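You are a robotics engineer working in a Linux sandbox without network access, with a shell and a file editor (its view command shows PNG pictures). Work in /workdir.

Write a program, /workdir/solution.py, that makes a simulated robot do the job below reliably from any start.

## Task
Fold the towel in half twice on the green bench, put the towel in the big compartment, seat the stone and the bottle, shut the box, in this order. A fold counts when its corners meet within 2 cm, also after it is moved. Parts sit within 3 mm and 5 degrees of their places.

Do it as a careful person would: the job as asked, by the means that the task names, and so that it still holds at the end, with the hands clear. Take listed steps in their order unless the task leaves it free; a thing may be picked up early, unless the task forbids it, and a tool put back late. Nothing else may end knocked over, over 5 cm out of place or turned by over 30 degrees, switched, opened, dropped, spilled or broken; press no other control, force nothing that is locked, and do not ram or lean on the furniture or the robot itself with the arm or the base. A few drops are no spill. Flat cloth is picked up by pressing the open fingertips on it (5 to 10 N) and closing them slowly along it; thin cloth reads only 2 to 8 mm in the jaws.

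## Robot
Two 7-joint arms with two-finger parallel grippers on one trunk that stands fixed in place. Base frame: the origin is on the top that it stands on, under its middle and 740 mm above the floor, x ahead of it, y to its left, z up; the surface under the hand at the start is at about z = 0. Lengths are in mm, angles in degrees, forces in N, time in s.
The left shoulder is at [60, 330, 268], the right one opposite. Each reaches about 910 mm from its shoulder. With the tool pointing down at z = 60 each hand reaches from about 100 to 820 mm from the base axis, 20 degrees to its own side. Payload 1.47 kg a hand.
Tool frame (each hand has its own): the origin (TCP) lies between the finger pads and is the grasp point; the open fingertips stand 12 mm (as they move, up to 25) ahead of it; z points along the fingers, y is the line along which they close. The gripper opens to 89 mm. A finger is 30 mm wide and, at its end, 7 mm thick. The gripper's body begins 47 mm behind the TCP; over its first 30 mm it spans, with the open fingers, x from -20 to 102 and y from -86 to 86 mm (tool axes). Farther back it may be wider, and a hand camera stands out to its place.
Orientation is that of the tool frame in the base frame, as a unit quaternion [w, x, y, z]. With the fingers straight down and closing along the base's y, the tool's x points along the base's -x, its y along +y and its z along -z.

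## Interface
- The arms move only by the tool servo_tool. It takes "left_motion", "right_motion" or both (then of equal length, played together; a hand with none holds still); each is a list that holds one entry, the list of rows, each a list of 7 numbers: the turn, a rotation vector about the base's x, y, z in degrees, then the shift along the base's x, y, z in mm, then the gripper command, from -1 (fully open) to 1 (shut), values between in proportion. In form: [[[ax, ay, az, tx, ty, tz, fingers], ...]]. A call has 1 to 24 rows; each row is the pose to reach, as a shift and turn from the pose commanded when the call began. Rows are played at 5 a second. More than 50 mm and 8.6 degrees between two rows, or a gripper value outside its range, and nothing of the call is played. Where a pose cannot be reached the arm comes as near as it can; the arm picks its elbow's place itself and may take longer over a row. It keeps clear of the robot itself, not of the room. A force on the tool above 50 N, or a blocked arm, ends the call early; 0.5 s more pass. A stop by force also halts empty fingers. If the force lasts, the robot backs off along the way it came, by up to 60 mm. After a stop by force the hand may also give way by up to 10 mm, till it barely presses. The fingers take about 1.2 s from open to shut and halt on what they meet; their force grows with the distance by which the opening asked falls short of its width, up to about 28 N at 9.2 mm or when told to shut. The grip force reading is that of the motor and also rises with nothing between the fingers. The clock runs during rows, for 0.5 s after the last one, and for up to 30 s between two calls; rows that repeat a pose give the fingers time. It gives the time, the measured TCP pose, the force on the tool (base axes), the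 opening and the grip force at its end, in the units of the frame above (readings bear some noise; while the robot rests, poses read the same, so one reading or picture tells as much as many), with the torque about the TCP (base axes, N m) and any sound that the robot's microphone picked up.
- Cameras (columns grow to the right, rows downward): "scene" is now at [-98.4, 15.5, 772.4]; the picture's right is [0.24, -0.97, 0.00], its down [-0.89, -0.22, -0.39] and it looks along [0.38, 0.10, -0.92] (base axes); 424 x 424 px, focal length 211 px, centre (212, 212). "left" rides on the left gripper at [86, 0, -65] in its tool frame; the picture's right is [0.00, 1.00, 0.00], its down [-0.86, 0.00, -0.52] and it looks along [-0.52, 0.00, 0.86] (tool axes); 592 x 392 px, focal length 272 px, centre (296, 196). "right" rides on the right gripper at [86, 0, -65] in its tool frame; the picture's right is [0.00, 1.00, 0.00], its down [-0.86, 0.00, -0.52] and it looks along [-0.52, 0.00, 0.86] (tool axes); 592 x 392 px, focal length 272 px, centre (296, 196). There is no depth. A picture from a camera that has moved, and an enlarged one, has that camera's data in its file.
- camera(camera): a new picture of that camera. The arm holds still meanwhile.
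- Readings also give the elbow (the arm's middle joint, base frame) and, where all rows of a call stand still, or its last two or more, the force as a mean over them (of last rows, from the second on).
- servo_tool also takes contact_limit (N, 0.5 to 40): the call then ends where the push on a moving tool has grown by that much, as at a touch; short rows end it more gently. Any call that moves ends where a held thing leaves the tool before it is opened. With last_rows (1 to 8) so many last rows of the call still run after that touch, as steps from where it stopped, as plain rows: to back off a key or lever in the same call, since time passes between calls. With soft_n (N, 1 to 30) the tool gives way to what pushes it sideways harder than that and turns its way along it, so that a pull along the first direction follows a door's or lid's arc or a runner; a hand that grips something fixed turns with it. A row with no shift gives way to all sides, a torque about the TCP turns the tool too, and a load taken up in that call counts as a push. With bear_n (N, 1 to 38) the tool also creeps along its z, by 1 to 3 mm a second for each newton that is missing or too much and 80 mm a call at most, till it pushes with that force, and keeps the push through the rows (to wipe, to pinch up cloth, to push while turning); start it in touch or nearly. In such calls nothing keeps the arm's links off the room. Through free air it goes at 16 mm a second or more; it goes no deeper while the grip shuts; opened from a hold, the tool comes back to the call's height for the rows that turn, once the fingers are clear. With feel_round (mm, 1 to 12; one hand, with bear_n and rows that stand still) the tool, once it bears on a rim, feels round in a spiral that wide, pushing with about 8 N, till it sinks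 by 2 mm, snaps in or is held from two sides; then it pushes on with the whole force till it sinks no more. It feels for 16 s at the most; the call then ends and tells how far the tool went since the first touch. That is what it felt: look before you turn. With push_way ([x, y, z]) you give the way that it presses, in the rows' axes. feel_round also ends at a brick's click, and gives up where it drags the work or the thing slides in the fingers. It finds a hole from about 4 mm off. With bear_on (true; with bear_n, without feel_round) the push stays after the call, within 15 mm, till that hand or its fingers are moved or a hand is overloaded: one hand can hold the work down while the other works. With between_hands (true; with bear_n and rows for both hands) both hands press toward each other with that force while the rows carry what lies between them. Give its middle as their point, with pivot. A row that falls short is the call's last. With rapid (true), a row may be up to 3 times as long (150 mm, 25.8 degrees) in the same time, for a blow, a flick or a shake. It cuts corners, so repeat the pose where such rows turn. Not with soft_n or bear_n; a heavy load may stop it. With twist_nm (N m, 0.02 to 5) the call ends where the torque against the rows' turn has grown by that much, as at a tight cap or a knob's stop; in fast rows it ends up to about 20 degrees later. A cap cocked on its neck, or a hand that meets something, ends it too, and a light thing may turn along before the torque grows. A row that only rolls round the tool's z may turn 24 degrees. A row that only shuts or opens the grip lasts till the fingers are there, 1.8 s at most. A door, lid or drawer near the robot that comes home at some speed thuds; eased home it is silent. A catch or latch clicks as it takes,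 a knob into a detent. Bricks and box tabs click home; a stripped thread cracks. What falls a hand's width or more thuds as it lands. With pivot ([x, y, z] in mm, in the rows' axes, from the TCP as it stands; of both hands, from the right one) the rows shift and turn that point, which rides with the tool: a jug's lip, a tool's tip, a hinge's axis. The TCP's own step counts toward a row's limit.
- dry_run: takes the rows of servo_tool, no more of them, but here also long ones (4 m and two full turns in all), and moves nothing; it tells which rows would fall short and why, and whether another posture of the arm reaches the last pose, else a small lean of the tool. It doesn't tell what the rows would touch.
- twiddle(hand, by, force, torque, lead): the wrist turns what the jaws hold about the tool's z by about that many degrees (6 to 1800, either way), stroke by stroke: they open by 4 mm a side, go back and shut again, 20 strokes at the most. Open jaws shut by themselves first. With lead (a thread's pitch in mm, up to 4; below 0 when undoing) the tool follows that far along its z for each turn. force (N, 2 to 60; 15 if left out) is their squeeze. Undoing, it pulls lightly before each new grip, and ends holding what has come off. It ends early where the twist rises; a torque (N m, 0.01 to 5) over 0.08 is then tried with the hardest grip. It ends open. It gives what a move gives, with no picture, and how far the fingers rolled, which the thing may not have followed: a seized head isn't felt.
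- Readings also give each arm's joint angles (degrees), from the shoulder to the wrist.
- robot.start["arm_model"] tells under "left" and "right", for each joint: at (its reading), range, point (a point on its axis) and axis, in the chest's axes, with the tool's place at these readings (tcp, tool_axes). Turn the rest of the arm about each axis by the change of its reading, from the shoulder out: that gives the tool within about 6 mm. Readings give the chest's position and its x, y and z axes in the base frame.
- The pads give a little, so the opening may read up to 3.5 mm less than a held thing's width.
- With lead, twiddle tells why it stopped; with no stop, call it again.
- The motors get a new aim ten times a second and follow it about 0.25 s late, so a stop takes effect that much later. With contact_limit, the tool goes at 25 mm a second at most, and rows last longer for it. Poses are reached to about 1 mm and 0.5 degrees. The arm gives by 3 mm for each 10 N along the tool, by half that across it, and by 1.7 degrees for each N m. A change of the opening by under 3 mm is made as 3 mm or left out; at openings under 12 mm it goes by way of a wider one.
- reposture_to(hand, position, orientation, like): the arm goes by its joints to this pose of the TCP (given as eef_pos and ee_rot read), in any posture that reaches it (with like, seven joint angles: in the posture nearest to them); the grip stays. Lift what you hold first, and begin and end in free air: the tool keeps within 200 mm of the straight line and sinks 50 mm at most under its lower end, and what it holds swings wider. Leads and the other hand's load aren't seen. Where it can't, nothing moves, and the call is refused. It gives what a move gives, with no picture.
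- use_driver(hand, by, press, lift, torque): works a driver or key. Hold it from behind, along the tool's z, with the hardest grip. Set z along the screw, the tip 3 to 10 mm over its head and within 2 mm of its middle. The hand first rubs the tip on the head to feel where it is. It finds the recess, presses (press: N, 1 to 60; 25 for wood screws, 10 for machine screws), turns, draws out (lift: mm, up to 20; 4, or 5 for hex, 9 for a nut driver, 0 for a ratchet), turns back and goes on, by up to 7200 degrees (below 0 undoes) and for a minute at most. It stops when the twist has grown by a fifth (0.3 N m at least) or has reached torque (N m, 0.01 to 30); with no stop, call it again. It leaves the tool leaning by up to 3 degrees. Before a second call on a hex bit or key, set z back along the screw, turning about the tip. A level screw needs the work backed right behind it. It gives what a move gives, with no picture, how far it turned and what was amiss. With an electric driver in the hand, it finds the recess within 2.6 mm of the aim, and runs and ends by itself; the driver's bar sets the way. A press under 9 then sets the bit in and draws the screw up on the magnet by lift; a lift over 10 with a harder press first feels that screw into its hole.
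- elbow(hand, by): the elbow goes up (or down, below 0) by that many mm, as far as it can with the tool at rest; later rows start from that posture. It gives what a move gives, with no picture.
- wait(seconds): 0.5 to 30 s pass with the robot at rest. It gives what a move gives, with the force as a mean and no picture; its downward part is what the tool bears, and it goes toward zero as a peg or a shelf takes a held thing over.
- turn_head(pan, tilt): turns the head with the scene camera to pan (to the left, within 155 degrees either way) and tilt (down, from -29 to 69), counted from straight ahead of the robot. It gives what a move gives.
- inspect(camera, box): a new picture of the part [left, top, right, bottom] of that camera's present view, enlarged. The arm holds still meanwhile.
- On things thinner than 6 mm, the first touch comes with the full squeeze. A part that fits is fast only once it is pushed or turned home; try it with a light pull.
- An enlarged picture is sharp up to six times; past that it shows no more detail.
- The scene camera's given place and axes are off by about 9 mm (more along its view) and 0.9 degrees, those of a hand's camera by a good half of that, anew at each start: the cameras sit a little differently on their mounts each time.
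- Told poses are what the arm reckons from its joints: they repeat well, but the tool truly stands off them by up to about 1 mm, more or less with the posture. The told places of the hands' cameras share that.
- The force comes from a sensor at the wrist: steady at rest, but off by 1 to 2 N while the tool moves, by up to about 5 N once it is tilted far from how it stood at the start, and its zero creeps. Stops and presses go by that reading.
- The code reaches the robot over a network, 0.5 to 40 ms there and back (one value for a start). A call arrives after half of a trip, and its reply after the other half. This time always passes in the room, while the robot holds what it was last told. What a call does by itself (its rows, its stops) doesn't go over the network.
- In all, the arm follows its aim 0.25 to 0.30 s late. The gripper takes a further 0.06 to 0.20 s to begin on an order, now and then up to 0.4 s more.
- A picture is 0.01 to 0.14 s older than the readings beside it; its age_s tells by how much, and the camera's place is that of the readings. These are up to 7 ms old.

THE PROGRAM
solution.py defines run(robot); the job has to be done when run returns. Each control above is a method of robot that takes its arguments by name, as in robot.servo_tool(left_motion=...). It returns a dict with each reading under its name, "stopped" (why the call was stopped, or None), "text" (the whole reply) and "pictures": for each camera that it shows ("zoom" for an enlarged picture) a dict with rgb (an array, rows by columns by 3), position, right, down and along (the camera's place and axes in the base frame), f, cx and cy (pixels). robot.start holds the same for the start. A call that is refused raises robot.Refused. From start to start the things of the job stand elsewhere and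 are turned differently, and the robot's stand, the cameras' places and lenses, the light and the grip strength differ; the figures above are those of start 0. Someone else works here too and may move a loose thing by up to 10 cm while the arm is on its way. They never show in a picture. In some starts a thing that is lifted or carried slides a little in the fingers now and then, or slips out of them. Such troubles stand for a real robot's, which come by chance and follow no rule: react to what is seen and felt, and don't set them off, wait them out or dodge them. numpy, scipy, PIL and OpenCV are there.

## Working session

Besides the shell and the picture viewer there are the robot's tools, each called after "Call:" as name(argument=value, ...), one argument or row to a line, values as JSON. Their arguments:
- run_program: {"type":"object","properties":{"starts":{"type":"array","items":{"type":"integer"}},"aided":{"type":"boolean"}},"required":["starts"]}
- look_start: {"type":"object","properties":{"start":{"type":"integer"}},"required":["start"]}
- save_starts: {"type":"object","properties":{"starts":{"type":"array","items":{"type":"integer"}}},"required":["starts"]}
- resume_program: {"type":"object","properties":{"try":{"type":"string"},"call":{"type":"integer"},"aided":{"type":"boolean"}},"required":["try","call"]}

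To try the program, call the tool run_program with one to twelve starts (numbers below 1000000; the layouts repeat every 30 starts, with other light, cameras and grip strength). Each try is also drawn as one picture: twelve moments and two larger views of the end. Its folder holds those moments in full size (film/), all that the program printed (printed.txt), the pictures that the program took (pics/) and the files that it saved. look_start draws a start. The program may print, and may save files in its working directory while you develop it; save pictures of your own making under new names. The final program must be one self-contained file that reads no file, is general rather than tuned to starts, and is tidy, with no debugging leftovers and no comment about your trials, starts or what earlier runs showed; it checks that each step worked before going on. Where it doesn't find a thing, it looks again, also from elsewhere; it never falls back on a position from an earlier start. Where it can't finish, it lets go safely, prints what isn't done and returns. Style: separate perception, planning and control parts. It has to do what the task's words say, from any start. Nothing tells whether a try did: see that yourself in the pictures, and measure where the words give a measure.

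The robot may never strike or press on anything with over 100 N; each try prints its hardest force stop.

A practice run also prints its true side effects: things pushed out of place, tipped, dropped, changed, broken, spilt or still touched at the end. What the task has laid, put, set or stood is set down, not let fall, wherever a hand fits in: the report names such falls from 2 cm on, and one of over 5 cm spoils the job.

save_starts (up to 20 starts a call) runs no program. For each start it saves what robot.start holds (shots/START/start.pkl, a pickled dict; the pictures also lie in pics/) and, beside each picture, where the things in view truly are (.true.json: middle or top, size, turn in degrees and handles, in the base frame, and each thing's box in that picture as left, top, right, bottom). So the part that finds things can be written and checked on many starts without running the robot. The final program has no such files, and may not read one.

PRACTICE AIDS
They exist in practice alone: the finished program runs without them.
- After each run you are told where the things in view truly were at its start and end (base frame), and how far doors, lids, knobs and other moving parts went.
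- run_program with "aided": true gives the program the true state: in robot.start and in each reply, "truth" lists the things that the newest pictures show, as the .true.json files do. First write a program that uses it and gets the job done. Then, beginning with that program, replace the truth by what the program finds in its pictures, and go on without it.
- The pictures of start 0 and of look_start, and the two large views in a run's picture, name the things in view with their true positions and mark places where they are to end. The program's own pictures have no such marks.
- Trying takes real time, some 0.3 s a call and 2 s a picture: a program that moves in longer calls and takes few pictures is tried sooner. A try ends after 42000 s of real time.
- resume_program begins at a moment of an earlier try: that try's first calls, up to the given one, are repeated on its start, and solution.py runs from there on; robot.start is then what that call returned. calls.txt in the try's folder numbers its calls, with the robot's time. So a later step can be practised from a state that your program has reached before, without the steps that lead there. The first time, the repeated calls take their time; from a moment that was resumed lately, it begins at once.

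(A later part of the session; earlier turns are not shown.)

```bash
cd /workdir && for s in 0 2 3 4 5 6 7 8 10 12 15; do echo "== $s"; grep -E "seen halve|bitten|peeled|landed|released|wiped|seen flip|carried|laid|end top" runs/181_start$s/log.txt | sed -n '/seen halve/,$p' | sed -E 's/TOWEL //; s/np.float64//g; s/ [0-9]+s\]/]/' | cut -c1-130; done | head -150
```

```text
== 0
[172] seen halve top 11 [[1,-152,1],[-9,148,1],[-9,143,3],[5,-157,10]] 11 305
[182] bitten [(6.4, 20.8)]
[184] peeled 0.00 top 129 [[283,-75,1],[113,-57,107],[122,-59,126],[288,-71,9]] 21 205
[189] landed -0 top 37 [[-8,-1,1],[-54,14,29],[-12,12,37],[-2,2,7]] 33 58
[194] released top 27 [[-8,-1,1],[-2,7,16],[7,9,4],[-2,2,2]] 12 18
[199] wiped top 25 [[-16,-1,1],[-8,6,11],[-1,9,4],[-9,2,2]] 10 18
[213] seen flip top 25 [[-16,-1,1],[-8,6,11],[-1,9,4],[-9,2,2]] 10 18
[226] bitten [(11.7, 25.2)]
[229] carried top 224 [[3,-58,66],[10,-49,78],[-66,64,7],[-115,53,7]] 51 177
[231] laid top 66 [[81,-49,7],[64,-59,7],[56,65,7],[7,53,7]] 51 126
[234] released top 65 [[83,-51,7],[67,-60,8],[56,66,7],[6,54,7]] 51 130
[237] end top 65 [[164,-198,7],[166,-180,8],[274,-247,7],[294,-200,7]] 51 130
== 2
[215] seen halve top 14 [[6,152,1],[-32,-149,1],[-35,-144,2],[5,153,8]] 7 305
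[224] bitten [(3.2, 22.8)]
[226] peeled 0.00 top 129 [[76,5,53],[292,-69,1],[287,-71,2],[117,-55,122]] 101 235
[231] landed -2 top 45 [[-112,56,21],[1,4,1],[-4,2,2],[5,32,20]] 34 127
[236] released top 46 [[-114,45,12],[1,4,1],[-3,2,2],[22,15,1]] 24 140
[241] wiped top 45 [[-137,47,10],[-23,4,1],[-28,1,2],[-3,12,1]] 21 139
[255] seen flip top 45 [[-137,47,10],[-23,4,1],[-28,1,2],[-3,12,1]] 21 139
[267] bitten [(6.0, 3.0)]
[270] carried top 45 [[-475,-130,10],[-349,-121,1],[-352,-125,2],[-332,-105,1]] 24 145
[288] seen flip top 45 [[-119,44,10],[-1,1,1],[-5,-1,2],[22,9,1]] 24 145
[299] bitten [(6.0, 2.7)]
[301] carried top 228 [[39,-55,91],[-27,-69,76],[-9,-66,81],[-17,-44,51]] 36 69
[303] laid top 53 [[70,-92,7],[83,-74,7],[80,-74,9],[94,-55,38]] 21 54
[306] released top 53 [[70,-92,7],[83,-74,7],[81,-74,9],[94,-55,38]] 22 54
[309] end top 53 [[436,234,7],[422,252,7],[421,250,9],[407,267,38]] 22 54
== 3
[196] seen halve top 8 [[4,151,1],[-27,-145,1],[-24,-144,3],[5,156,4]] 6 302
[218] seen halve top 10 [[7,149,1],[-26,-147,1],[-22,-145,3],[8,153,4]] 5 301
[247] bitten [(5.1, 2.6)]
[249] peeled 0.00 top 138 [[107,-56,106],[289,-75,1],[287,-73,3],[105,-54,111]] 5 215
[254] landed -1 top 51 [[-46,7,34],[-1,0,1],[-3,2,3],[-50,12,45]] 13 67
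[259] released top 37 [[-26,1,9],[-1,0,1],[-3,2,3],[-1,2,14]] 11 27
[264] wiped top 35 [[-31,1,7],[-5,0,1],[-8,2,3],[-5,1,4]] 3 26
[278] seen flip top 35 [[-31,1,7],[-5,0,1],[-8,2,3],[-5,1,4]] 3 26
[287] bitten [(10.4, 24.6)]
[289] carried top 232 [[20,-24,98],[-15,-37,47],[-84,-27,7],[-21,37,21]] 79 138
[291] laid top 71 [[76,-66,9],[109,-30,20],[34,-25,7],[91,35,21]] 59 102
[294] released top 70 [[71,-68,7],[108,-30,20],[34,-25,7],[91,35,21]] 57 106
[297] end top 70 [[337,102,7],[310,148,20],[285,78,7],[243,149,21]] 57 106
== 4
[202] seen halve top 13 [[-32,145,1],[4,-153,1],[0,-151,2],[-38,147,2]] 6 303
[211] bitten [(5.9, 16.6)]
[213] peeled 0.00 top 139 [[118,-59,115],[287,-70,1],[284,-73,2],[120,-64,120]] 8 205
[218] landed -0 top 46 [[-46,13,25],[0,4,1],[-3,1,2],[-39,8,27]] 9 53
[223] released top 22 [[6,7,9],[0,4,1],[-3,1,2],[17,6,5]] 11 21
[229] wiped top 22 [[-10,7,8],[-20,3,1],[-22,0,2],[-2,5,5]] 9 21
[243] seen flip top 22 [[-10,7,8],[-20,3,1],[-22,0,2],[-2,5,5]] 9 21
[254] bitten [(11.2, 22.3)]
[256] carried top 222 [[21,-56,78],[-24,-27,63],[-70,127,2],[-1,65,1]] 92 218
[258] laid top 72 [[90,-53,25],[95,-51,28],[76,127,1],[110,41,1]] 93 183
[261] released top 71 [[87,-56,18],[94,-52,20],[80,126,1],[111,40,1]] 91 182
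[264] end top 71 [[247,276,18],[239,278,20],[130,137,1],[165,221,1]] 91 182
== 5
[190] seen halve top 16 [[-24,138,2],[-21,149,1],[-9,-156,1],[-2,-159,3]] 11 308
[199] bitten [(2.9, 23.1)]
[201] peeled 0.00 top 133 [[281,73,2],[291,70,1],[138,54,127],[134,59,129]] 10 203
[206] landed -2 top 44 [[-10,-4,2],[0,-7,1],[-17,-23,21],[-27,-15,35]] 19 44
[211] released top 26 [[-10,-4,2],[0,-7,1],[2,-10,4],[20,-8,1]] 10 30
[216] wiped top 25 [[-34,-7,2],[-24,-10,1],[-20,-6,2],[-4,-11,1]] 11 31
[233] seen flip top 25 [[-34,-7,2],[-24,-10,1],[-20,-6,2],[-4,-11,1]] 11 31
[246] bitten [(12.7, 22.7)]
[249] carried top 229 [[1,74,90],[-8,70,76],[7,77,96],[11,59,72]] 17 30
[251] laid top 43 [[80,81,8],[84,80,7],[86,85,9],[94,72,25]] 6 24
[254] released top 33 [[80,81,8],[84,80,7],[84,85,9],[94,72,25]] 5 24
[257] end top 33 [[213,275,8],[209,277,7],[209,272,9],[199,285,25]] 5 24
== 6
[222] seen halve top 18 [[-9,138,1],[-3,151,2],[-17,-152,1],[-7,-161,5]] 14 312
[232] bitten [(3.2, 27.9)]
[234] peeled 0.00 top 144 [[176,-58,135],[117,-55,121],[284,-76,1],[291,-65,5]] 61 210
[239] landed -3 top 56 [[0,14,27],[-52,18,33],[-10,0,1],[-3,11,5]] 22 57
[244] released top 34 [[6,10,2],[3,12,16],[-10,0,1],[-3,11,2]] 13 23
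[249] wiped top 33 [[-3,10,2],[-3,11,6],[-19,0,1],[-12,10,2]] 9 20
[267] seen flip top 33 [[-3,10,2],[-3,11,6],[-19,0,1],[-12,10,2]] 9 20
[279] bitten [(8.8, 27.5)]
[281] carried top 225 [[-5,-43,49],[4,-65,83],[-34,-76,72],[-7,-48,50]] 39 50
[283] laid top 41 [[94,-40,41],[86,-59,14],[91,-85,7],[94,-47,33]] 24 57
[286] released top 41 [[92,-39,41],[87,-59,13],[92,-85,7],[94,-47,33]] 25 57
[289] end top 41 [[202,224,41],[223,225,13],[246,238,7],[209,228,33]] 25 57
== 7
[158] seen halve top 10 [[3,-152,1],[-26,149,1],[-23,146,3],[7,-155,4]] 6 306
[185] bitten [(7.2, 10.1)]
[187] peeled 0.00 top 129 [[282,-74,1],[106,-48,97],[122,-62,128],[286,-71,4]] 37 205
[192] landed 0 top 33 [[-6,1,1],[-73,30,22],[4,23,29],[-1,3,4]] 32 78
[197] released top 22 [[-6,1,1],[7,14,8],[14,22,3],[-1,3,4]] 12 29
[202] wiped top 21 [[-18,1,1],[-7,11,8],[0,19,2],[-14,3,4]] 11 26
[218] seen flip top 21 [[-18,1,1],[-7,11,8],[0,19,2],[-14,3,4]] 11 26
[232] bitten [(6.8, 3.0)]
[234] carried top 233 [[10,-81,90],[30,-64,109],[22,-61,88],[17,-76,94]] 17 32
[236] laid top 41 [[85,-88,7],[78,-68,18],[94,-65,21],[84,-85,14]] 16 28
[239] released top 34 [[84,-87,7],[78,-68,18],[93,-64,20],[84,-85,14]] 15 27
[242] end top 34 [[162,-282,7],[180,-289,18],[174,-303,20],[164,-283,14]] 15 27
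== 8
[198] seen halve top 7 [[-14,152,1],[-24,-149,1],[-22,-147,3],[-18,153,4]] 5 301
[225] bitten [(4.8, 24.1)]
[227] peeled 0.00 top 141 [[106,-54,94],[289,-73,1],[287,-72,3],[108,-60,105]] 13 209
[232] landed -0 top 46 [[-65,12,20],[0,0,1],[-2,3,3],[-61,10,23]] 5 69
[237] released top 19 [[-7,3,11],[0,0,1],[-2,3,3],[0,1,8]] 5 12
[242] wiped top 17 [[-12,1,7],[-6,0,1],[-8,3,3],[-5,0,6]] 5 8
[256] seen flip top 17 [[-12,1,7],[-6,0,1],[-8,3,3],[-5,0,6]] 5 8
[267] bitten [(3.1, 23.8)]
[269] carried top 227 [[14,-80,97],[-22,-69,66],[-7,-65,64],[1,-56,62]] 15 49
[271] laid top 36 [[71,-83,11],[93,-78,7],[92,-74,9],[95,-67,16]] 10 29
[274] released top 32 [[70,-83,10],[93,-77,7],[91,-74,9],[93,-67,14]] 9 29
[277] end top 32 [[112,11,10],[121,-11,7],[124,-9,9],[131,-10,14]] 9 29
== 10
[193] seen halve top 13 [[-16,150,1],[-26,-150,1],[-28,-146,2],[-15,154,2]] 4 304
[202] bitten [(5.1, 28.0)]
[204] peeled 0.00 top 131 [[108,-55,95],[291,-73,1],[287,-74,2],[113,-57,101]] 8 206
[209] landed -0 top 38 [[-52,6,9],[0,2,1],[-4,0,2],[-47,9,11]] 7 53
[214] released top 21 [[7,4,13],[0,2,1],[-4,0,2],[17,7,12]] 10 24
[219] wiped top 21 [[-15,4,13],[-22,2,1],[-25,0,2],[-4,7,12]] 11 24
[233] seen flip top 21 [[-15,4,13],[-22,2,1],[-25,0,2],[-4,7,12]] 11 24
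[244] bitten [(4.0, 27.6)]
[246] carried top 222 [[-8,-86,100],[-19,-51,61],[-6,-76,73],[17,-75,70]] 29 54
[248] laid top 34 [[55,-94,32],[89,-55,8],[86,-88,7],[90,-81,23]] 30 57
[251] released top 34 [[50,-94,33],[85,-54,8],[82,-87,7],[88,-81,18]] 28 58
[254] end top 34 [[205,259,33],[159,233,8],[173,263,7],[165,259,18]] 28 58
== 12
[201] seen halve top 9 [[-23,148,1],[-7,-150,1],[-10,-147,2],[-22,152,2]] 5 303
[210] bitten [(5.6, 20.5)]
[212] peeled 0.00 top 136 [[281,72,1],[108,52,120],[113,51,125],[285,71,2]] 7 214
[217] landed -1 top 46 [[-6,-1,1],[-59,-24,45],[-5,-20,41],[-2,-2,2]] 43 74
[222] released top 23 [[-6,0,1],[2,-7,9],[15,-12,6],[-2,-2,2]] 10 25
[227] wiped top 23 [[-21,-1,1],[-11,-7,11],[-1,-11,5],[-17,-2,2]] 12 23
[241] seen flip top 23 [[-21,-1,1],[-11,-7,11],[-1,-11,5],[-17,-2,2]] 12 23
[253] bitten [(11.2, 26.1)]
[255] carried top 227 [[21,64,72],[40,47,83],[43,-52,1],[25,-50,1]] 28 138
[257] laid top 77 [[92,75,16],[89,66,18],[148,18,1],[144,-102,15]] 78 185
[260] released top 76 [[92,78,8],[83,72,10],[148,19,1],[137,-104,10]] 82 188
[263] end top 76 [[356,45,8],[353,55,10],[282,10,1],[169,59,10]] 82 188
== 15
[192] seen halve top 7 [[6,152,1],[-29,-148,1],[-28,-145,3],[7,156,3]] 5 306
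[201] bitten [(6.8, 4.5)]
[203] peeled 0.00 top 136 [[137,-65,84],[289,-73,1],[286,-72,3],[117,-62,107]] 30 202
[208] landed -0 top 40 [[-37,12,8],[-1,1,1],[-3,2,3],[-41,6,32]] 25 51
[213] released top 33 [[-36,9,7],[-1,1,1],[-3,2,3],[5,4,9]] 10 42
[218] wiped top 24 [[-8,12,13],[-9,4,1],[-11,5,3],[-3,7,2]] 6 15
[232] seen flip top 24 [[-8,12,13],[-9,4,1],[-11,5,3],[-3,7,2]] 6 15
[242] bitten [(12.1, 26.3)]
[244] carried top 238 [[33,-67,103],[1,-65,69],[8,-75,79],[21,-61,86]] 20 47
[246] laid top 39 [[79,-64,27],[94,-64,30],[92,-65,31],[91,-54,31]] 10 16
[249] released top 30 [[76,-67,23],[94,-64,29],[92,-65,30],[90,-55,30]] 9 21
[252] end top 30 [[345,137,23],[357,151,29],[357,149,30],[349,156,30]] 9 21
```

```bash
cd /workdir && sed -n 298,392p src/g_strokes.py; grep -n "def gripper_points" -A16 src/e_arm.py; grep -n "def with_open_box" -A12 src/*.py; grep -n "def tip_length" -A4 src/*.py
```

```text
    A winding counts the full turns by which a wrist differs from its jaw's facing; it cannot change on the way.
    """
    frames = np.array(frames)
    states = np.concatenate([frames, np.broadcast_to([height, 0.0], frames.shape[:2] + (2,))], -1)
    joints, margins = np.full(frames.shape[:2] + (7,), np.nan), np.full(frames.shape[:2], -99.0)
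    for (index, jaw), tilt in itertools.product(enumerate(stance), tilts):
        tight = np.flatnonzero((margins[index] < 25) & (margins[:index] > 0).all(0))
        trial = upright_posture(jaw.hand, jaw.pose(np.c_[states[index, tight, :4], np.full(len(tight), tilt)], opening))
        tight, trial = tight[np.isfinite(trial[:, 0])], trial[np.isfinite(trial[:, 0])]
        margin = arm_margin(jaw.hand, trial, room, opening)
        better = margin > margins[index, tight] + 4
        states[index, tight[better], 4] = tilt
        joints[index, tight[better]], margins[index, tight[better]] = trial[better], margin[better]
    margin = np.minimum(margins.min(0), pair_margin({jaw.hand: postures for jaw, postures in zip(stance, joints)}))
    return states, margin, windings(stance, states, joints)


def windings(stance, states, joints):
    turns = [(posture[..., 0] - posture[..., 6] - state[..., 2] + 90 * jaw.side + 180) / 360
             for jaw, state, posture in zip(stance, states, joints)]
    return np.nan_to_num(np.round(turns)).astype(int)


def tightness(margin):
    """The cost of working with so little room."""
    return np.where(margin > 0, 100 / (np.clip(margin, 0, 40) + 4), np.inf)


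def glide(states, step):
    """Closely spaced states of the jaws through the given ones; two jaws turn about their middle."""
    rows = []
    for start, goal in zip(states, states[1:]):
        turned = (goal - start)[:, 2].mean()
        middles = start[:, :2].mean(0), goal[:, :2].mean(0)
        spokes = start[:, :2] - middles[0], (goal[:, :2] - middles[1]) @ turn(2, turned)[:2, :2]
        length = norm((goal - start)[:, [0, 1, 3]].mean(0)) + abs(np.radians(turned)) * norm(spokes).max() + norm(spokes[1] - spokes[0]).max()
        for part in np.linspace(0, 1, int(max(length / step, norm((goal - start)[:, [2, 4]]).max() / 7)) + 2)[1:]:
            state = start + (goal - start) * part
            state[:, :2] = state[:, :2].mean(0) + (spokes[0] + (spokes[1] - spokes[0]) * part) @ turn(2, -turned * part)[:2, :2]
            rows.append(state)
    return np.array(rows)


def way_margin(stance, joints, states, room, opening=3.0):
    """The least margin of the arms as they follow the jaws through these states."""
    rows = glide(states, 45.0)
    postures = {jaw.hand: follow(jaw.hand, joints[jaw.hand], jaw.pose(rows[:, index], opening)) for index, jaw in enumerate(stance)}
    return min([pair_margin(postures).min()] + [arm_margin(hand, postures[hand], room, opening).min() for hand in postures])


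def postures_at(stance, state):
    return {jaw.hand: upright_posture(jaw.hand, jaw.pose(own)) for jaw, own in zip(stance, state)}


@dataclass
class Course:
    """A planned stroke: the jaws' states from the bite till they hang at the station, and from there till they let go.

    A pinch ends at a `meeting` of the hands, from which the course `sequel` goes on.
    """
    stroke: Stroke
    stance: tuple
    station: np.ndarray
    carry: list
    lay: list
    cost: float
    meeting: Meeting = None
    sequel: "Course" = None

    def sweeps(self, towel, points):
        """How far points lie from the part of the bench that the towel and the jaws pass over."""
        spots = [towel.outline, self.stance[0].pose(self.carry[0][0]).outward(gripper_points(56.0))[:36, :2]]
        sheet, ring = [placed(self.station, *corner)[:2] for corner in self.stroke.sheet.corners()], direction(np.arange(0, 360, 45))
        if self.stroke.kind == "flip":
            spots.append(self.stance[0].pose(self.lay[-1][0]).outward(gripper_points(FULL_OPENING))[:42, :2])
        elif self.stroke is SHIFT:
            spots += [moved(at_height(point, 0.0), self.carry[0][0, :3], glide(self.carry + self.lay, 40.0)[:, 0, :3])[:, :2]
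                      for point in towel.outline[::20]]
        elif self.stroke is SPREAD:
            spots += [self.carry[-2][0, :2] + 45 * ring, sheet]
        elif self.stroke is HALVE:
            spots = [sheet]
        elif self.meeting:
            spots.append(self.meeting.top[:2] + 40 * ring)
        hull = cv2.convexHull(np.concatenate(spots).astype(np.float32))[:, 0]
        normals = -left_of(unit(np.roll(hull, -1, 0) - hull))
        gaps = (points @ normals.T - (hull * normals).sum(1)).max(-1)
        return np.minimum(gaps, self.sequel.sweeps(towel, points)) if self.sequel else gaps


def spanned(state, span):
    """The state of two jaws with them that far apart."""
    middle = state[:, :2].mean(0)
    return np.c_[middle + unit(state[:, :2] - middle) * span / 2, state[:, 2:]]
27:def gripper_points(opening):
28-    """Points on the skin of the fingers, their linkage, the gripper's body and its camera, in tool axes."""
29-    tip, half = tip_length(opening), opening / 2
30-    side = [(14, half + 6, tip), (15, half + 12.5, tip - 10), (15, half + 12.5, tip - 28), (15, half + 15, tip - 45),
31-            (12, half + 30, tip - 54), (12, 50 + 0.4 * opening, -38), (26, 50, -47), (26, 0, -47)]
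32-    points = [(x * sx, y * sy, z) for x, y, z in side for sx in (-1, 0, 1) for sy in (-1, 1)]
33-    points += [(x, y, -49) for x in (70, 102) for y in (-16, 16)]
34-    return np.stack([np.stack(np.broadcast_arrays(*point, tip)[:3], -1) for point in points], -2)
35-
36-
37-def arm_chain(hand, joints):
38-    """Origins and axes of the seven joints, and the tool's pose, for any array of postures."""
39-    joints = np.asarray(joints, float)
40-    origin, frame = np.broadcast_to(SHOULDER[hand], joints.shape[:-1] + (3,)), np.eye(3)
41-    origins, frames = [], []
42-    for index in range(7):
43-        frame = frame @ turn(2 - index % 2, joints[..., index])
src/f_route.py:14:    def with_open_box(self):
src/f_route.py-15-        """The same room with the four walls of the box in place of its whole body."""
src/f_route.py-16-        if "box" not in self.prisms:
src/f_route.py-17-            return self
src/f_route.py-18-        box = self.prisms["box"]
src/f_route.py-19-        length, width = box.size
src/f_route.py-20-        sides = [((end * (length - BOX_WALL) / 2, 0), (BOX_WALL, width)) for end in (-1, 1)]
src/f_route.py-21-        sides += [((0, end * (width - BOX_WALL) / 2), (length, BOX_WALL)) for end in (-1, 1)]
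src/f_route.py-22-        walls = {index: Rect(box.outward(middle), box.yaw, size, box.height) for index, (middle, size) in enumerate(sides)}
src/f_route.py-23-        return replace(self, prisms={**self.without("box").prisms, **walls})
src/f_route.py-24-
src/f_route.py-25-    def clearance(self, points):
src/f_route.py-26-        """How far points on the bench lie from its edge and from all that stands on it."""
src/a_head.py:110:def tip_length(opening):
src/a_head.py-111-    """How far the fingertips stand ahead of the tool's origin; the fingers swing on links of 55 mm."""
src/a_head.py-112-    return np.sqrt(55.0 ** 2 - (opening / 2 - 9.0) ** 2) - 30.0
src/a_head.py-113-
src/a_head.py-114-
```

```bash
cd /workdir && cat src/d_towel.py; cat dev/fs.py dev/ed.py
```

```text
# ======================================================================================
# Perception: the towel
# ======================================================================================

def blurred(image, width):
    return cv2.GaussianBlur(image, (0, 0), float(width))


def grain_of(view, point):
    """The fine pattern that a view shows on things as far away as `point`, with the same contrast all over."""
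    pixel = view.pixel_size(point)
    shade = np.log(view.rgb @ np.float32([1.0, 0.6, 0.0]) + 8)
    grain = blurred(shade, 0.7 / pixel) - blurred(shade, 2.5 / pixel)
    return grain / np.sqrt(blurred(grain ** 2, 2.0 / pixel) + 1e-6)


class Relief:
    """The height of what lies on a part of the bench: that at which the grain of several views agrees."""

    LEVELS = np.arange(-6.0, 56.0)

    def __init__(self, views, grid):
        self.grid = grid
        grains = [grain_of(view, at_height(grid.points.mean((0, 1)), 0.0)) for view in views]
        shown = ([grid.show(view, grain, level) for view, grain in zip(views, grains)] for level in self.LEVELS)
        accord = np.array([np.mean([a * b for a, b in itertools.combinations(sheets, 2)], axis=0) for sheets in shown])
        bare = np.all([grid.show(view, view.material("bench"), 0.0) > 0.99 for view in views], axis=0)
        near, wide = (np.array([blurred(sheet, width / grid.cell) for sheet in accord]) for width in (3.0, 7.0))
        smooth = ndimage.gaussian_filter1d(near + ndimage.maximum_filter1d(wide, 5, axis=0), 0.8, axis=0)
        peak = smooth[1:-1].argmax(0) + 1
        below, best, above = (np.take_along_axis(smooth, peak[None] + step, 0)[0] for step in (-1, 0, 1))
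        heights = self.LEVELS[peak] + np.clip((above - below) / np.maximum(4 * best - 2 * below - 2 * above, 1e-6), -1, 1)
        self.heights = ndimage.median_filter(heights, 5) - self._ground(accord, ndimage.binary_erosion(bare, iterations=6))

    def _ground(self, accord, bare):
        """The plane on which the bare bench seems to lie."""
        offsets = self.grid.points - self.grid.points.mean((0, 1))
        terms, sectors = at_height(offsets / 300, 1.0), heading(offsets) // 30
        patches = [patch for patch in (bare & (sectors == sector) for sector in range(-6, 6)) if patch.sum() > 300]
        profiles = [accord[:13, patch].mean(1) for patch in patches]
        levels = [np.average(self.LEVELS[:13], weights=(profile - 0.6 * profile.max()).clip(1e-9)) for profile in profiles]
        rows = np.reshape([terms[patch].mean(0) for patch in patches], (-1, 3))
        return terms @ least_squares(lambda plane: np.r_[rows @ plane - levels, 0.2 * plane], np.zeros(3), loss="soft_l1", f_scale=0.4).x

    def at(self, points):
        return self.grid.read(self.heights, points)


def crossing(first, second):
    """Where the straight lines through two runs of points meet."""
    (a, u), (b, v) = ((points.mean(0), np.linalg.svd(points - points.mean(0))[2][0]) for points in (first, second))
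    return a + u * np.linalg.lstsq(np.stack([u, -v], 1), b - a, rcond=None)[0][0]


@dataclass
class Corner:
    """A corner of the towel's outline; `merit` is near 1 if it is shaped like one of the cloth's own, lying flat."""
    index: int
    point: np.ndarray
    inward: float
    spread: float
    merit: float

    @property
    def frame(self):
        return np.r_[self.point, self.inward]


class Towel:
    """The towel as some views show it from above. Its outline runs anticlockwise with a point every millimetre."""

    def __init__(self, views, bench):
        self.views = views
        grid = Grid(bench.centre, np.ptp(bench.corners(), axis=0) / 2, 1.25)
        bare, cover = (np.any([grid.show(view, view.material(name), 1.5) > 0.5 for view in views], axis=0) for name in ("bench", "towel"))
        cover = ndimage.binary_opening(cover & ~bare & (bench.distance(grid.points) < -8), iterations=2)
        contours = cv2.findContours(ndimage.binary_dilation(cover).astype(np.uint8), cv2.RETR_EXTERNAL, cv2.CHAIN_APPROX_NONE)[0]
        self.area = max(map(cv2.contourArea, contours), default=0.0) * grid.cell ** 2
        if self.area < 3000:
            raise Trouble("the towel is not in view")
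        points = ndimage.gaussian_filter1d(grid.place(max(contours, key=cv2.contourArea)[::-1, 0]), 1.5, axis=0, mode="wrap")
        lengths = np.r_[0, np.cumsum(norm(np.diff(points, axis=0)))]
        self.outline = np.stack([np.interp(np.arange(0, lengths[-1]), lengths, values) for values in points.T], -1)
        self.prism = bounding_rect(self.outline, 50.0)
        self.free = grid.read(bare, self.outline - 4 * direction(self.inward(np.arange(len(self.outline)), 4))) > 0.5

    @cached_property
    def relief(self):
        low, high = self.outline.min(0), self.outline.max(0)
        return Relief(self.views[:3], Grid((low + high) / 2, (high - low) / 2 + 40, 1.1))

    def at(self, index):
        return self.outline[np.asarray(index, int) % len(self.outline)]

    def inward(self, index, reach=15):
        return heading(left_of(self.at(index + reach) - self.at(index - reach)))

    def depth_inside(self, point):
        return cv2.pointPolygonTest(self.outline.astype(np.float32), tuple(map(float, point[:2])), True)

    def thinness(self, frame):
        """Near 1 if the cloth round a frame is a single layer on the bench."""
        patch = Rect(frame[:2], frame[2], (22.0, 26.0)).lattice(4)
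        return 1 / (1 + (max(np.percentile(self.relief.at(patch), 60) - 2.5, 0.0) / 3.5) ** 2)

    def bend(self, index, reach):
        return wrap(self.inward(index + reach // 2 + 2, reach // 2) - self.inward(index - reach // 2 - 2, reach // 2))

    def straight_run(self, index, way):
        """How far the outline runs straight from a corner on, forwards (way 1) or backwards (-1)."""
        for length in range(20, 320, 5):
            points = self.at(index + way * np.arange(5, length))
            if np.abs((points - points[0]) @ left_of(unit(points[-1] - points[0]))).max() > 1.5 + length / 50:
                break
        return length - 5

    def smooth_run(self, index, way):
        """How far the outline runs from a corner on before it has a kink, as where an edge dives under a fold."""
        lengths = np.arange(25, 320)
        return int(lengths[(np.abs(self.bend(index + way * lengths, 10)) > 33) | (lengths == 319)][0])

    @cached_property
    def corners(self):
        bends = self.bend(np.arange(len(self.outline)), 16)
        corners = []
        for index in np.flatnonzero((bends > 45) & (bends == ndimage.maximum_filter1d(bends, 31, mode="wrap"))):
            runs = [self.straight_run(index, way) for way in (-1, 1)]
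            legs = [self.at(index + way * np.arange(5, min(run, 45))) for way, run in zip((-1, 1), runs)]
            point, ways = crossing(*legs), [unit(leg[-1] - leg[0]) for leg in legs]
            angle = np.degrees(np.arccos(ways[0] @ ways[1]))
            faults = [(angle - 90) / (14 if angle > 90 else 40), max(norm(point - self.at(index)) - 3, 0) / 6,
                      *(max(1 - run / 50, 0) for run in runs), 3 * (1 - self.free.take(index + np.arange(-30, 31), mode="wrap").mean())]
            corners.append(Corner(index, point, heading(sum(ways)), angle, 1 / (1 + np.square(faults).sum())))
        return sorted(corners, key=lambda corner: -corner.merit)

    def corner_near(self, point, inward, reach):
        """The corner that lies near a point and opens about that way, or None."""
        return next((corner for corner in self.corners if corner.merit > 0.1
                     and norm(corner.point - point) < reach and abs(wrap(corner.inward - inward)) < 30), None)

    def seen_from(self, frame):
        return Rect(frame[:2], frame[2], (0, 0)).inward(self.outline)

    def edge_ahead(self, frame, lane):
        """How far ahead of a frame the cloth begins, within `lane` to either side; negative if the frame lies on it."""
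        ahead, aside = self.seen_from(frame).T
        facing = np.abs(wrap(self.inward(np.arange(len(ahead)), 6) - frame[2])) < 50
        chosen = self.free & facing & (np.abs(aside) < lane)
        if chosen.sum() < 8:
            raise Trouble("an edge of the towel is not where it should be")
        return np.median(ahead[chosen])

    def square_corner(self, guess):
        """The frame at which two edges would meet; like the `guess`, it faces into the cloth between them."""
        ahead = [self.edge_ahead(placed(placed(guess, 0.0, 0.0, 45 * side), 0.0, -40.0 * side), 25.0) for side in (1, -1)]
        return placed(guess, (ahead[0] + ahead[1]) / np.sqrt(2), (ahead[0] - ahead[1]) / np.sqrt(2))

    def is_seen_by(self, view):
        """Whether a later view still shows the outline where it was."""
        shift = 8 * direction(self.inward(np.arange(len(self.outline))))
        inner, outer = (view.project(at_height(self.outline + side * shift, 1.5)) for side in (1, -1))
        towel, bench = view.material("towel"), view.material("bench")
        right, wrong = view.sample(towel, inner) * view.sample(bench, outer), view.sample(bench, inner)
        return right @ self.free + 10 > 0.7 * wrong @ self.free


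class HemGauge:
    """Tells from views of a hand's side how deep a hem runs between its nearly shut fingers."""

    def __init__(self, view, tool):
        """Finds the near fingertip, as a grey block with cloth on three sides; `fit` is near 1 if it is clearly seen."""
        pattern = np.ones((49, 18), np.float32)
        pattern[6:43, 6:] = -1
        fits = cv2.matchTemplate(self._cloth(view, tool), pattern / pattern.size, cv2.TM_CCORR)[:, 10:30]
        self.row, self.column = np.add(np.unravel_index(fits.argmax(), fits.shape), (43, 16))
        self.fit = fits.max()

    @staticmethod
    def _cloth(view, tool):
        """The plane between the fingers in millimetres, from ahead of their tips backwards: 1 for cloth, -1 for grey."""
        ahead, aside = np.meshgrid(np.arange(50.0, -45.0, -1), np.arange(-50.0, 45.0))
        pixels = view.project(tool.outward(np.stack([aside, 0 * aside, ahead], -1)))
        return np.clip(6 * (view.sample(view.colours[..., 0], pixels) - 0.52), -1, 1)

    def depth(self, view, tool):
        """How much of the far finger the cloth hides."""
        strip = self._cloth(view, tool)[self.row + 3:self.row + 12, self.column:].mean(0)
        return float(np.r_[0, np.cumsum(strip)].argmax())
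import sys,glob,cv2,numpy as np
# fs.py "tag:idx,tag:idx" RUN...
rows=[]
for r in sys.argv[2:]:
    row=[]
    for t in sys.argv[1].split(','):
        t,i=(t.split(':')+['0'])[:2]; fs=sorted(glob.glob(f'/workdir/runs/{r}/f[0-9]*_{t}.png'))
        im=cv2.imread(fs[int(i)]) if len(fs)>int(i) else np.zeros((256,256,3),np.uint8)
        if not row: cv2.putText(im,r.replace('start',''),(150,20),0,.6,(0,255,255))
        row.append(im)
    rows.append(np.hstack(row))
k=max(1,7//len(row)); rows+=[0*rows[0]]*(-len(rows)%k)
cv2.imwrite('/workdir/dev/m.png',np.vstack([np.hstack(rows[i:i+k]) for i in range(0,len(rows),k)]))
def sub(path, old, new):
    path='/workdir/src/'+path if '/' not in path else path
    s=open(path).read(); assert s.count(old)==1, (path, old[:60], s.count(old)); open(path,'w').write(s.replace(old,new))
def between(path, start, end, new):
    path='/workdir/src/'+path if '/' not in path else path
    s=open(path).read(); assert s.count(start)==1,(path,start,s.count(start)); i=s.index(start); j=s.index(end,i+1) if end else len(s)
    open(path,'w').write(s[:i]+new+s[j:])
```

```bash
cd /workdir && cp -r src src_v5 && python3 - <<'E'
import sys; sys.path.insert(0,'dev')
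from ed import *
g='g_strokes.py'
sub(g,'BITE_DEPTH, CORNER_ROOM, SPINE_DEPTH = 15.0, 70.0, 32.0','BITE_DEPTH, CORNER_ROOM, TIPS_DEPTH = 15.0, 70.0, 26.0')
sub(g,'"stow": Rub(SPINE_DEPTH + 14, 0.0, 0.5, 4.0, 8.0)','"stow": Rub(88.0, 0.0, 0.0, 0.0, 10.0)')
sub(g,'return (125.0, 215.0), (120.0, 155.0), (70.0, 112.0), (15.0, 75.0), (-22.0, 34.0), (SPINE_DEPTH - 75, 15.0)',
 'return (175.0, 270.0), (170.0, 200.0), (110.0, 135.0), (40.0, 100.0), (-30.0, 60.0), (-70.0, 12.0)')
sub(g,'((25.0, 0.0, 70.0), (85.0, 0.0, 130.0), (100.0, 0.0, 215.0))','((0.0, -25.0, 80.0), (0.0, -90.0, 165.0), (0.0, -120.0, 270.0))')
sub(g,'"stow": (40.0, 20.0)','"stow": (30.0, 0.0)')
sub(g,'''    def state(self, station, along, height, tilt=0.0):
        return np.array([(*placed(station, along, offset), height, tilt) for offset in self.offsets])''','''    def frames(self, stations, along):
        return [placed(stations, along, offset, 90.0 * (self.kind == "stow")) for offset in self.offsets]

    def state(self, station, along, height, tilt=0.0):
        return np.array([(*frame, height, tilt) for frame in self.frames(station, along)])''')
sub(g,'poise(stance, [placed(frames, along, offset) for offset in stroke.offsets], height','poise(stance, stroke.frames(frames, along), height')
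sub(g,'return [stowing_hold(placed(frames, self.length / 2, *self.offsets))]','return [stowing_hold(*self.tips(frames))]')
between(g,'def stowing_hold','def plucking_holds','''def stowing_hold(tips):
    """`tips` faces from the four tips along the diagonal. The fingers stand on the bench to either side of them."""
    return Hold(STOW, [placed(tips, TIPS_DEPTH, 0.0, 90.0)])


''')
sub(g,'return [stowing_hold(placed(middle, towel.edge_ahead(middle, 20.0)))]','return [stowing_hold(towel.square_corner(placed(middle, size[0] / 2, -stroke.side * size[1] / 2, 135 * stroke.side)))]')
sub(g,'for turned in range(0, 360, 90)]), np.full(4, 99.0)','for turned in range(45, 360, 90)]), np.full(4, 99.0)')
j='j_folder.py'
sub(j,'''        self._glide([stroke.state(station, along - 15, height + 28, tilt)], 14.0)
        for _ in range(3):
            self._glide([stroke.state(station, along, height, tilt)], 14.0, settle=1)''','''        self._glide([stroke.state(placed(station, 0.0, -FLIP_AIM[1] * stroke.side), along - FLIP_AIM[0] - 15, height + 28, tilt)], 14.0)
        for _ in range(3):
            self._glide([stroke.state(placed(station, 0.0, -FLIP_AIM[1] * stroke.side), along - FLIP_AIM[0], height, tilt)], 14.0, settle=1)''')
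sub(g,'BERTH = {','FLIP_AIM = (8.0, 7.0)\nBERTH = {')
sub(j,'''            note("bitten",''','''            peek2("bitten", self); tw("bitten", frames[0])
            note("bitten",''')
E
cat > dev/e67.py <<'E'
if START % 2: BITES["flip"] = Rub(55.0, 0.0, 0.48, 2.0, 8.0)
WIPE = Rub(14.0, 88.0, 0.5, 4.0, 4.0)
E
grep -n "def placed" -A8 src/a_head.py
for s in 0 2 3 4 5 6 7 8 10 12 15; do echo $s $(grep -E "HALVE" runs/181_start$s/log.txt | head -1| grep -oE "lean=[0-9]+" | tr '\n' ' ') $(grep "halved" runs/181_start$s/log.txt | head -1 | cut -d' ' -f7); done; sh dev/b.sh dev/cloth.py dev/nop.py dev/var.py dev/e67.py; python3 dev/chk.py
```

```text
71:def placed(frames, along, across=0.0, turned=0.0):
72-    """The frames that lie ahead of and to the left of the given ones. A frame on the bench is (x, y, facing)."""
73-    ahead = direction(frames[..., 2])
74-    return np.concatenate([frames[..., :2] + along * ahead + across * left_of(ahead), frames[..., 2:3] + turned], -1)
75-
76-
77-def moved(frame, origin, goals):
78-    """Where a frame gets to if it goes along with one that moves from `origin` to `goals`."""
79-    return placed(goals, *Rect(origin[:2], origin[2], (0, 0)).inward(frame), frame[2] - origin[2])
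0 lean=10 lean=50 [[1,-152,1],[-9,148,1],[-9,143,3],[5,-157,10]]
2 lean=50 lean=10 [[6,152,1],[-32,-149,1],[-35,-144,2],[5,153,8]]
3 lean=50 lean=10 [[4,151,1],[-27,-145,1],[-24,-144,3],[5,156,4]]
4 lean=50 lean=10 [[-32,145,1],[4,-153,1],[0,-151,2],[-38,147,2]]
5 lean=10 lean=50 [[-24,138,2],[-21,149,1],[-9,-156,1],[-2,-159,3]]
6 lean=10 lean=50 [[-9,138,1],[-3,151,2],[-17,-152,1],[-7,-161,5]]
7 lean=10 lean=50 [[3,-152,1],[-26,149,1],[-23,146,3],[7,-155,4]]
8 lean=50 lean=10 [[-14,152,1],[-24,-149,1],[-22,-147,3],[-18,153,4]]
10 lean=50 lean=10 [[-16,150,1],[-26,-150,1],[-28,-146,2],[-15,154,2]]
12 lean=50 lean=10 [[-23,148,1],[-7,-150,1],[-10,-147,2],[-22,152,2]]
15 lean=50 lean=10 [[6,152,1],[-29,-148,1],[-28,-145,3],[7,156,3]]
```

```bash
cd /workdir && sed -i 's/(17.0, 16.0)/(16.0, 19.5)/' src/g_strokes.py && sh dev/b.sh dev/cloth.py dev/nop.py dev/var.py dev/e67.py; python3 dev/chk.py; grep -E "TROUBLE|STOP|COURSE|TEXT" runs/181_start1/log.txt | cut -c1-220 | head -40
```

```text
[75 120s] COURSE Stroke(kind='pinch', offsets=(-3.0,), width=0.0, length=300.0) (Jaw(hand='right', side=1, lean=0.0),) 2.76 [[329.0, -173.0, -72.0]] [ 374. -110.  150.]
[148 226s] STOP servo_tool stopped in row 3 (left hand): the arm was blocked (hand on something outside) [-15.9  45.8  -4.3  90.9 -40.2  76.8 134.8] [ 45.1 -11.  -23.2 168.4  43.9  26.4 -61.4]
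[148 227s] TROUBLE stopped in row 3 (left hand): the arm was blocked (hand on something outside); the commanded pose is now the measured one
[151 231s] STOP servo_tool stopped in row 1 (left hand): the arm was blocked (hand on something outside) [-14.3  38.2  -5.3  91.2 -38.8  84.4 129.6] [ 29.5 -35.  -14.8 169.1  19.8  46.2 -39.8]
[151 232s] TROUBLE stopped in row 1 (left hand): the arm was blocked (hand on something outside); the commanded pose is now the measured one
[154 235s] STOP reposture_to stopped (left hand): the arm was blocked [-13.7  35.9  -4.7  91.9 -38.4  85.6 126.4] [-55.1 -30.8   0.1 140.1   0.1  70.7  -0.1]
[154 236s] TROUBLE stopped (left hand): the arm was blocked; the commanded pose is now the measured one
[171 259s] COURSE Stroke(kind='pinch', offsets=(3.0,), width=0.0, length=300.0) (Jaw(hand='right', side=-1, lean=0.0),) 28.74 [[345.0, -191.0, 52.0]] [ 374. -110.  150.]
[222 387s] TROUBLE the corner of the towel was not caught
```

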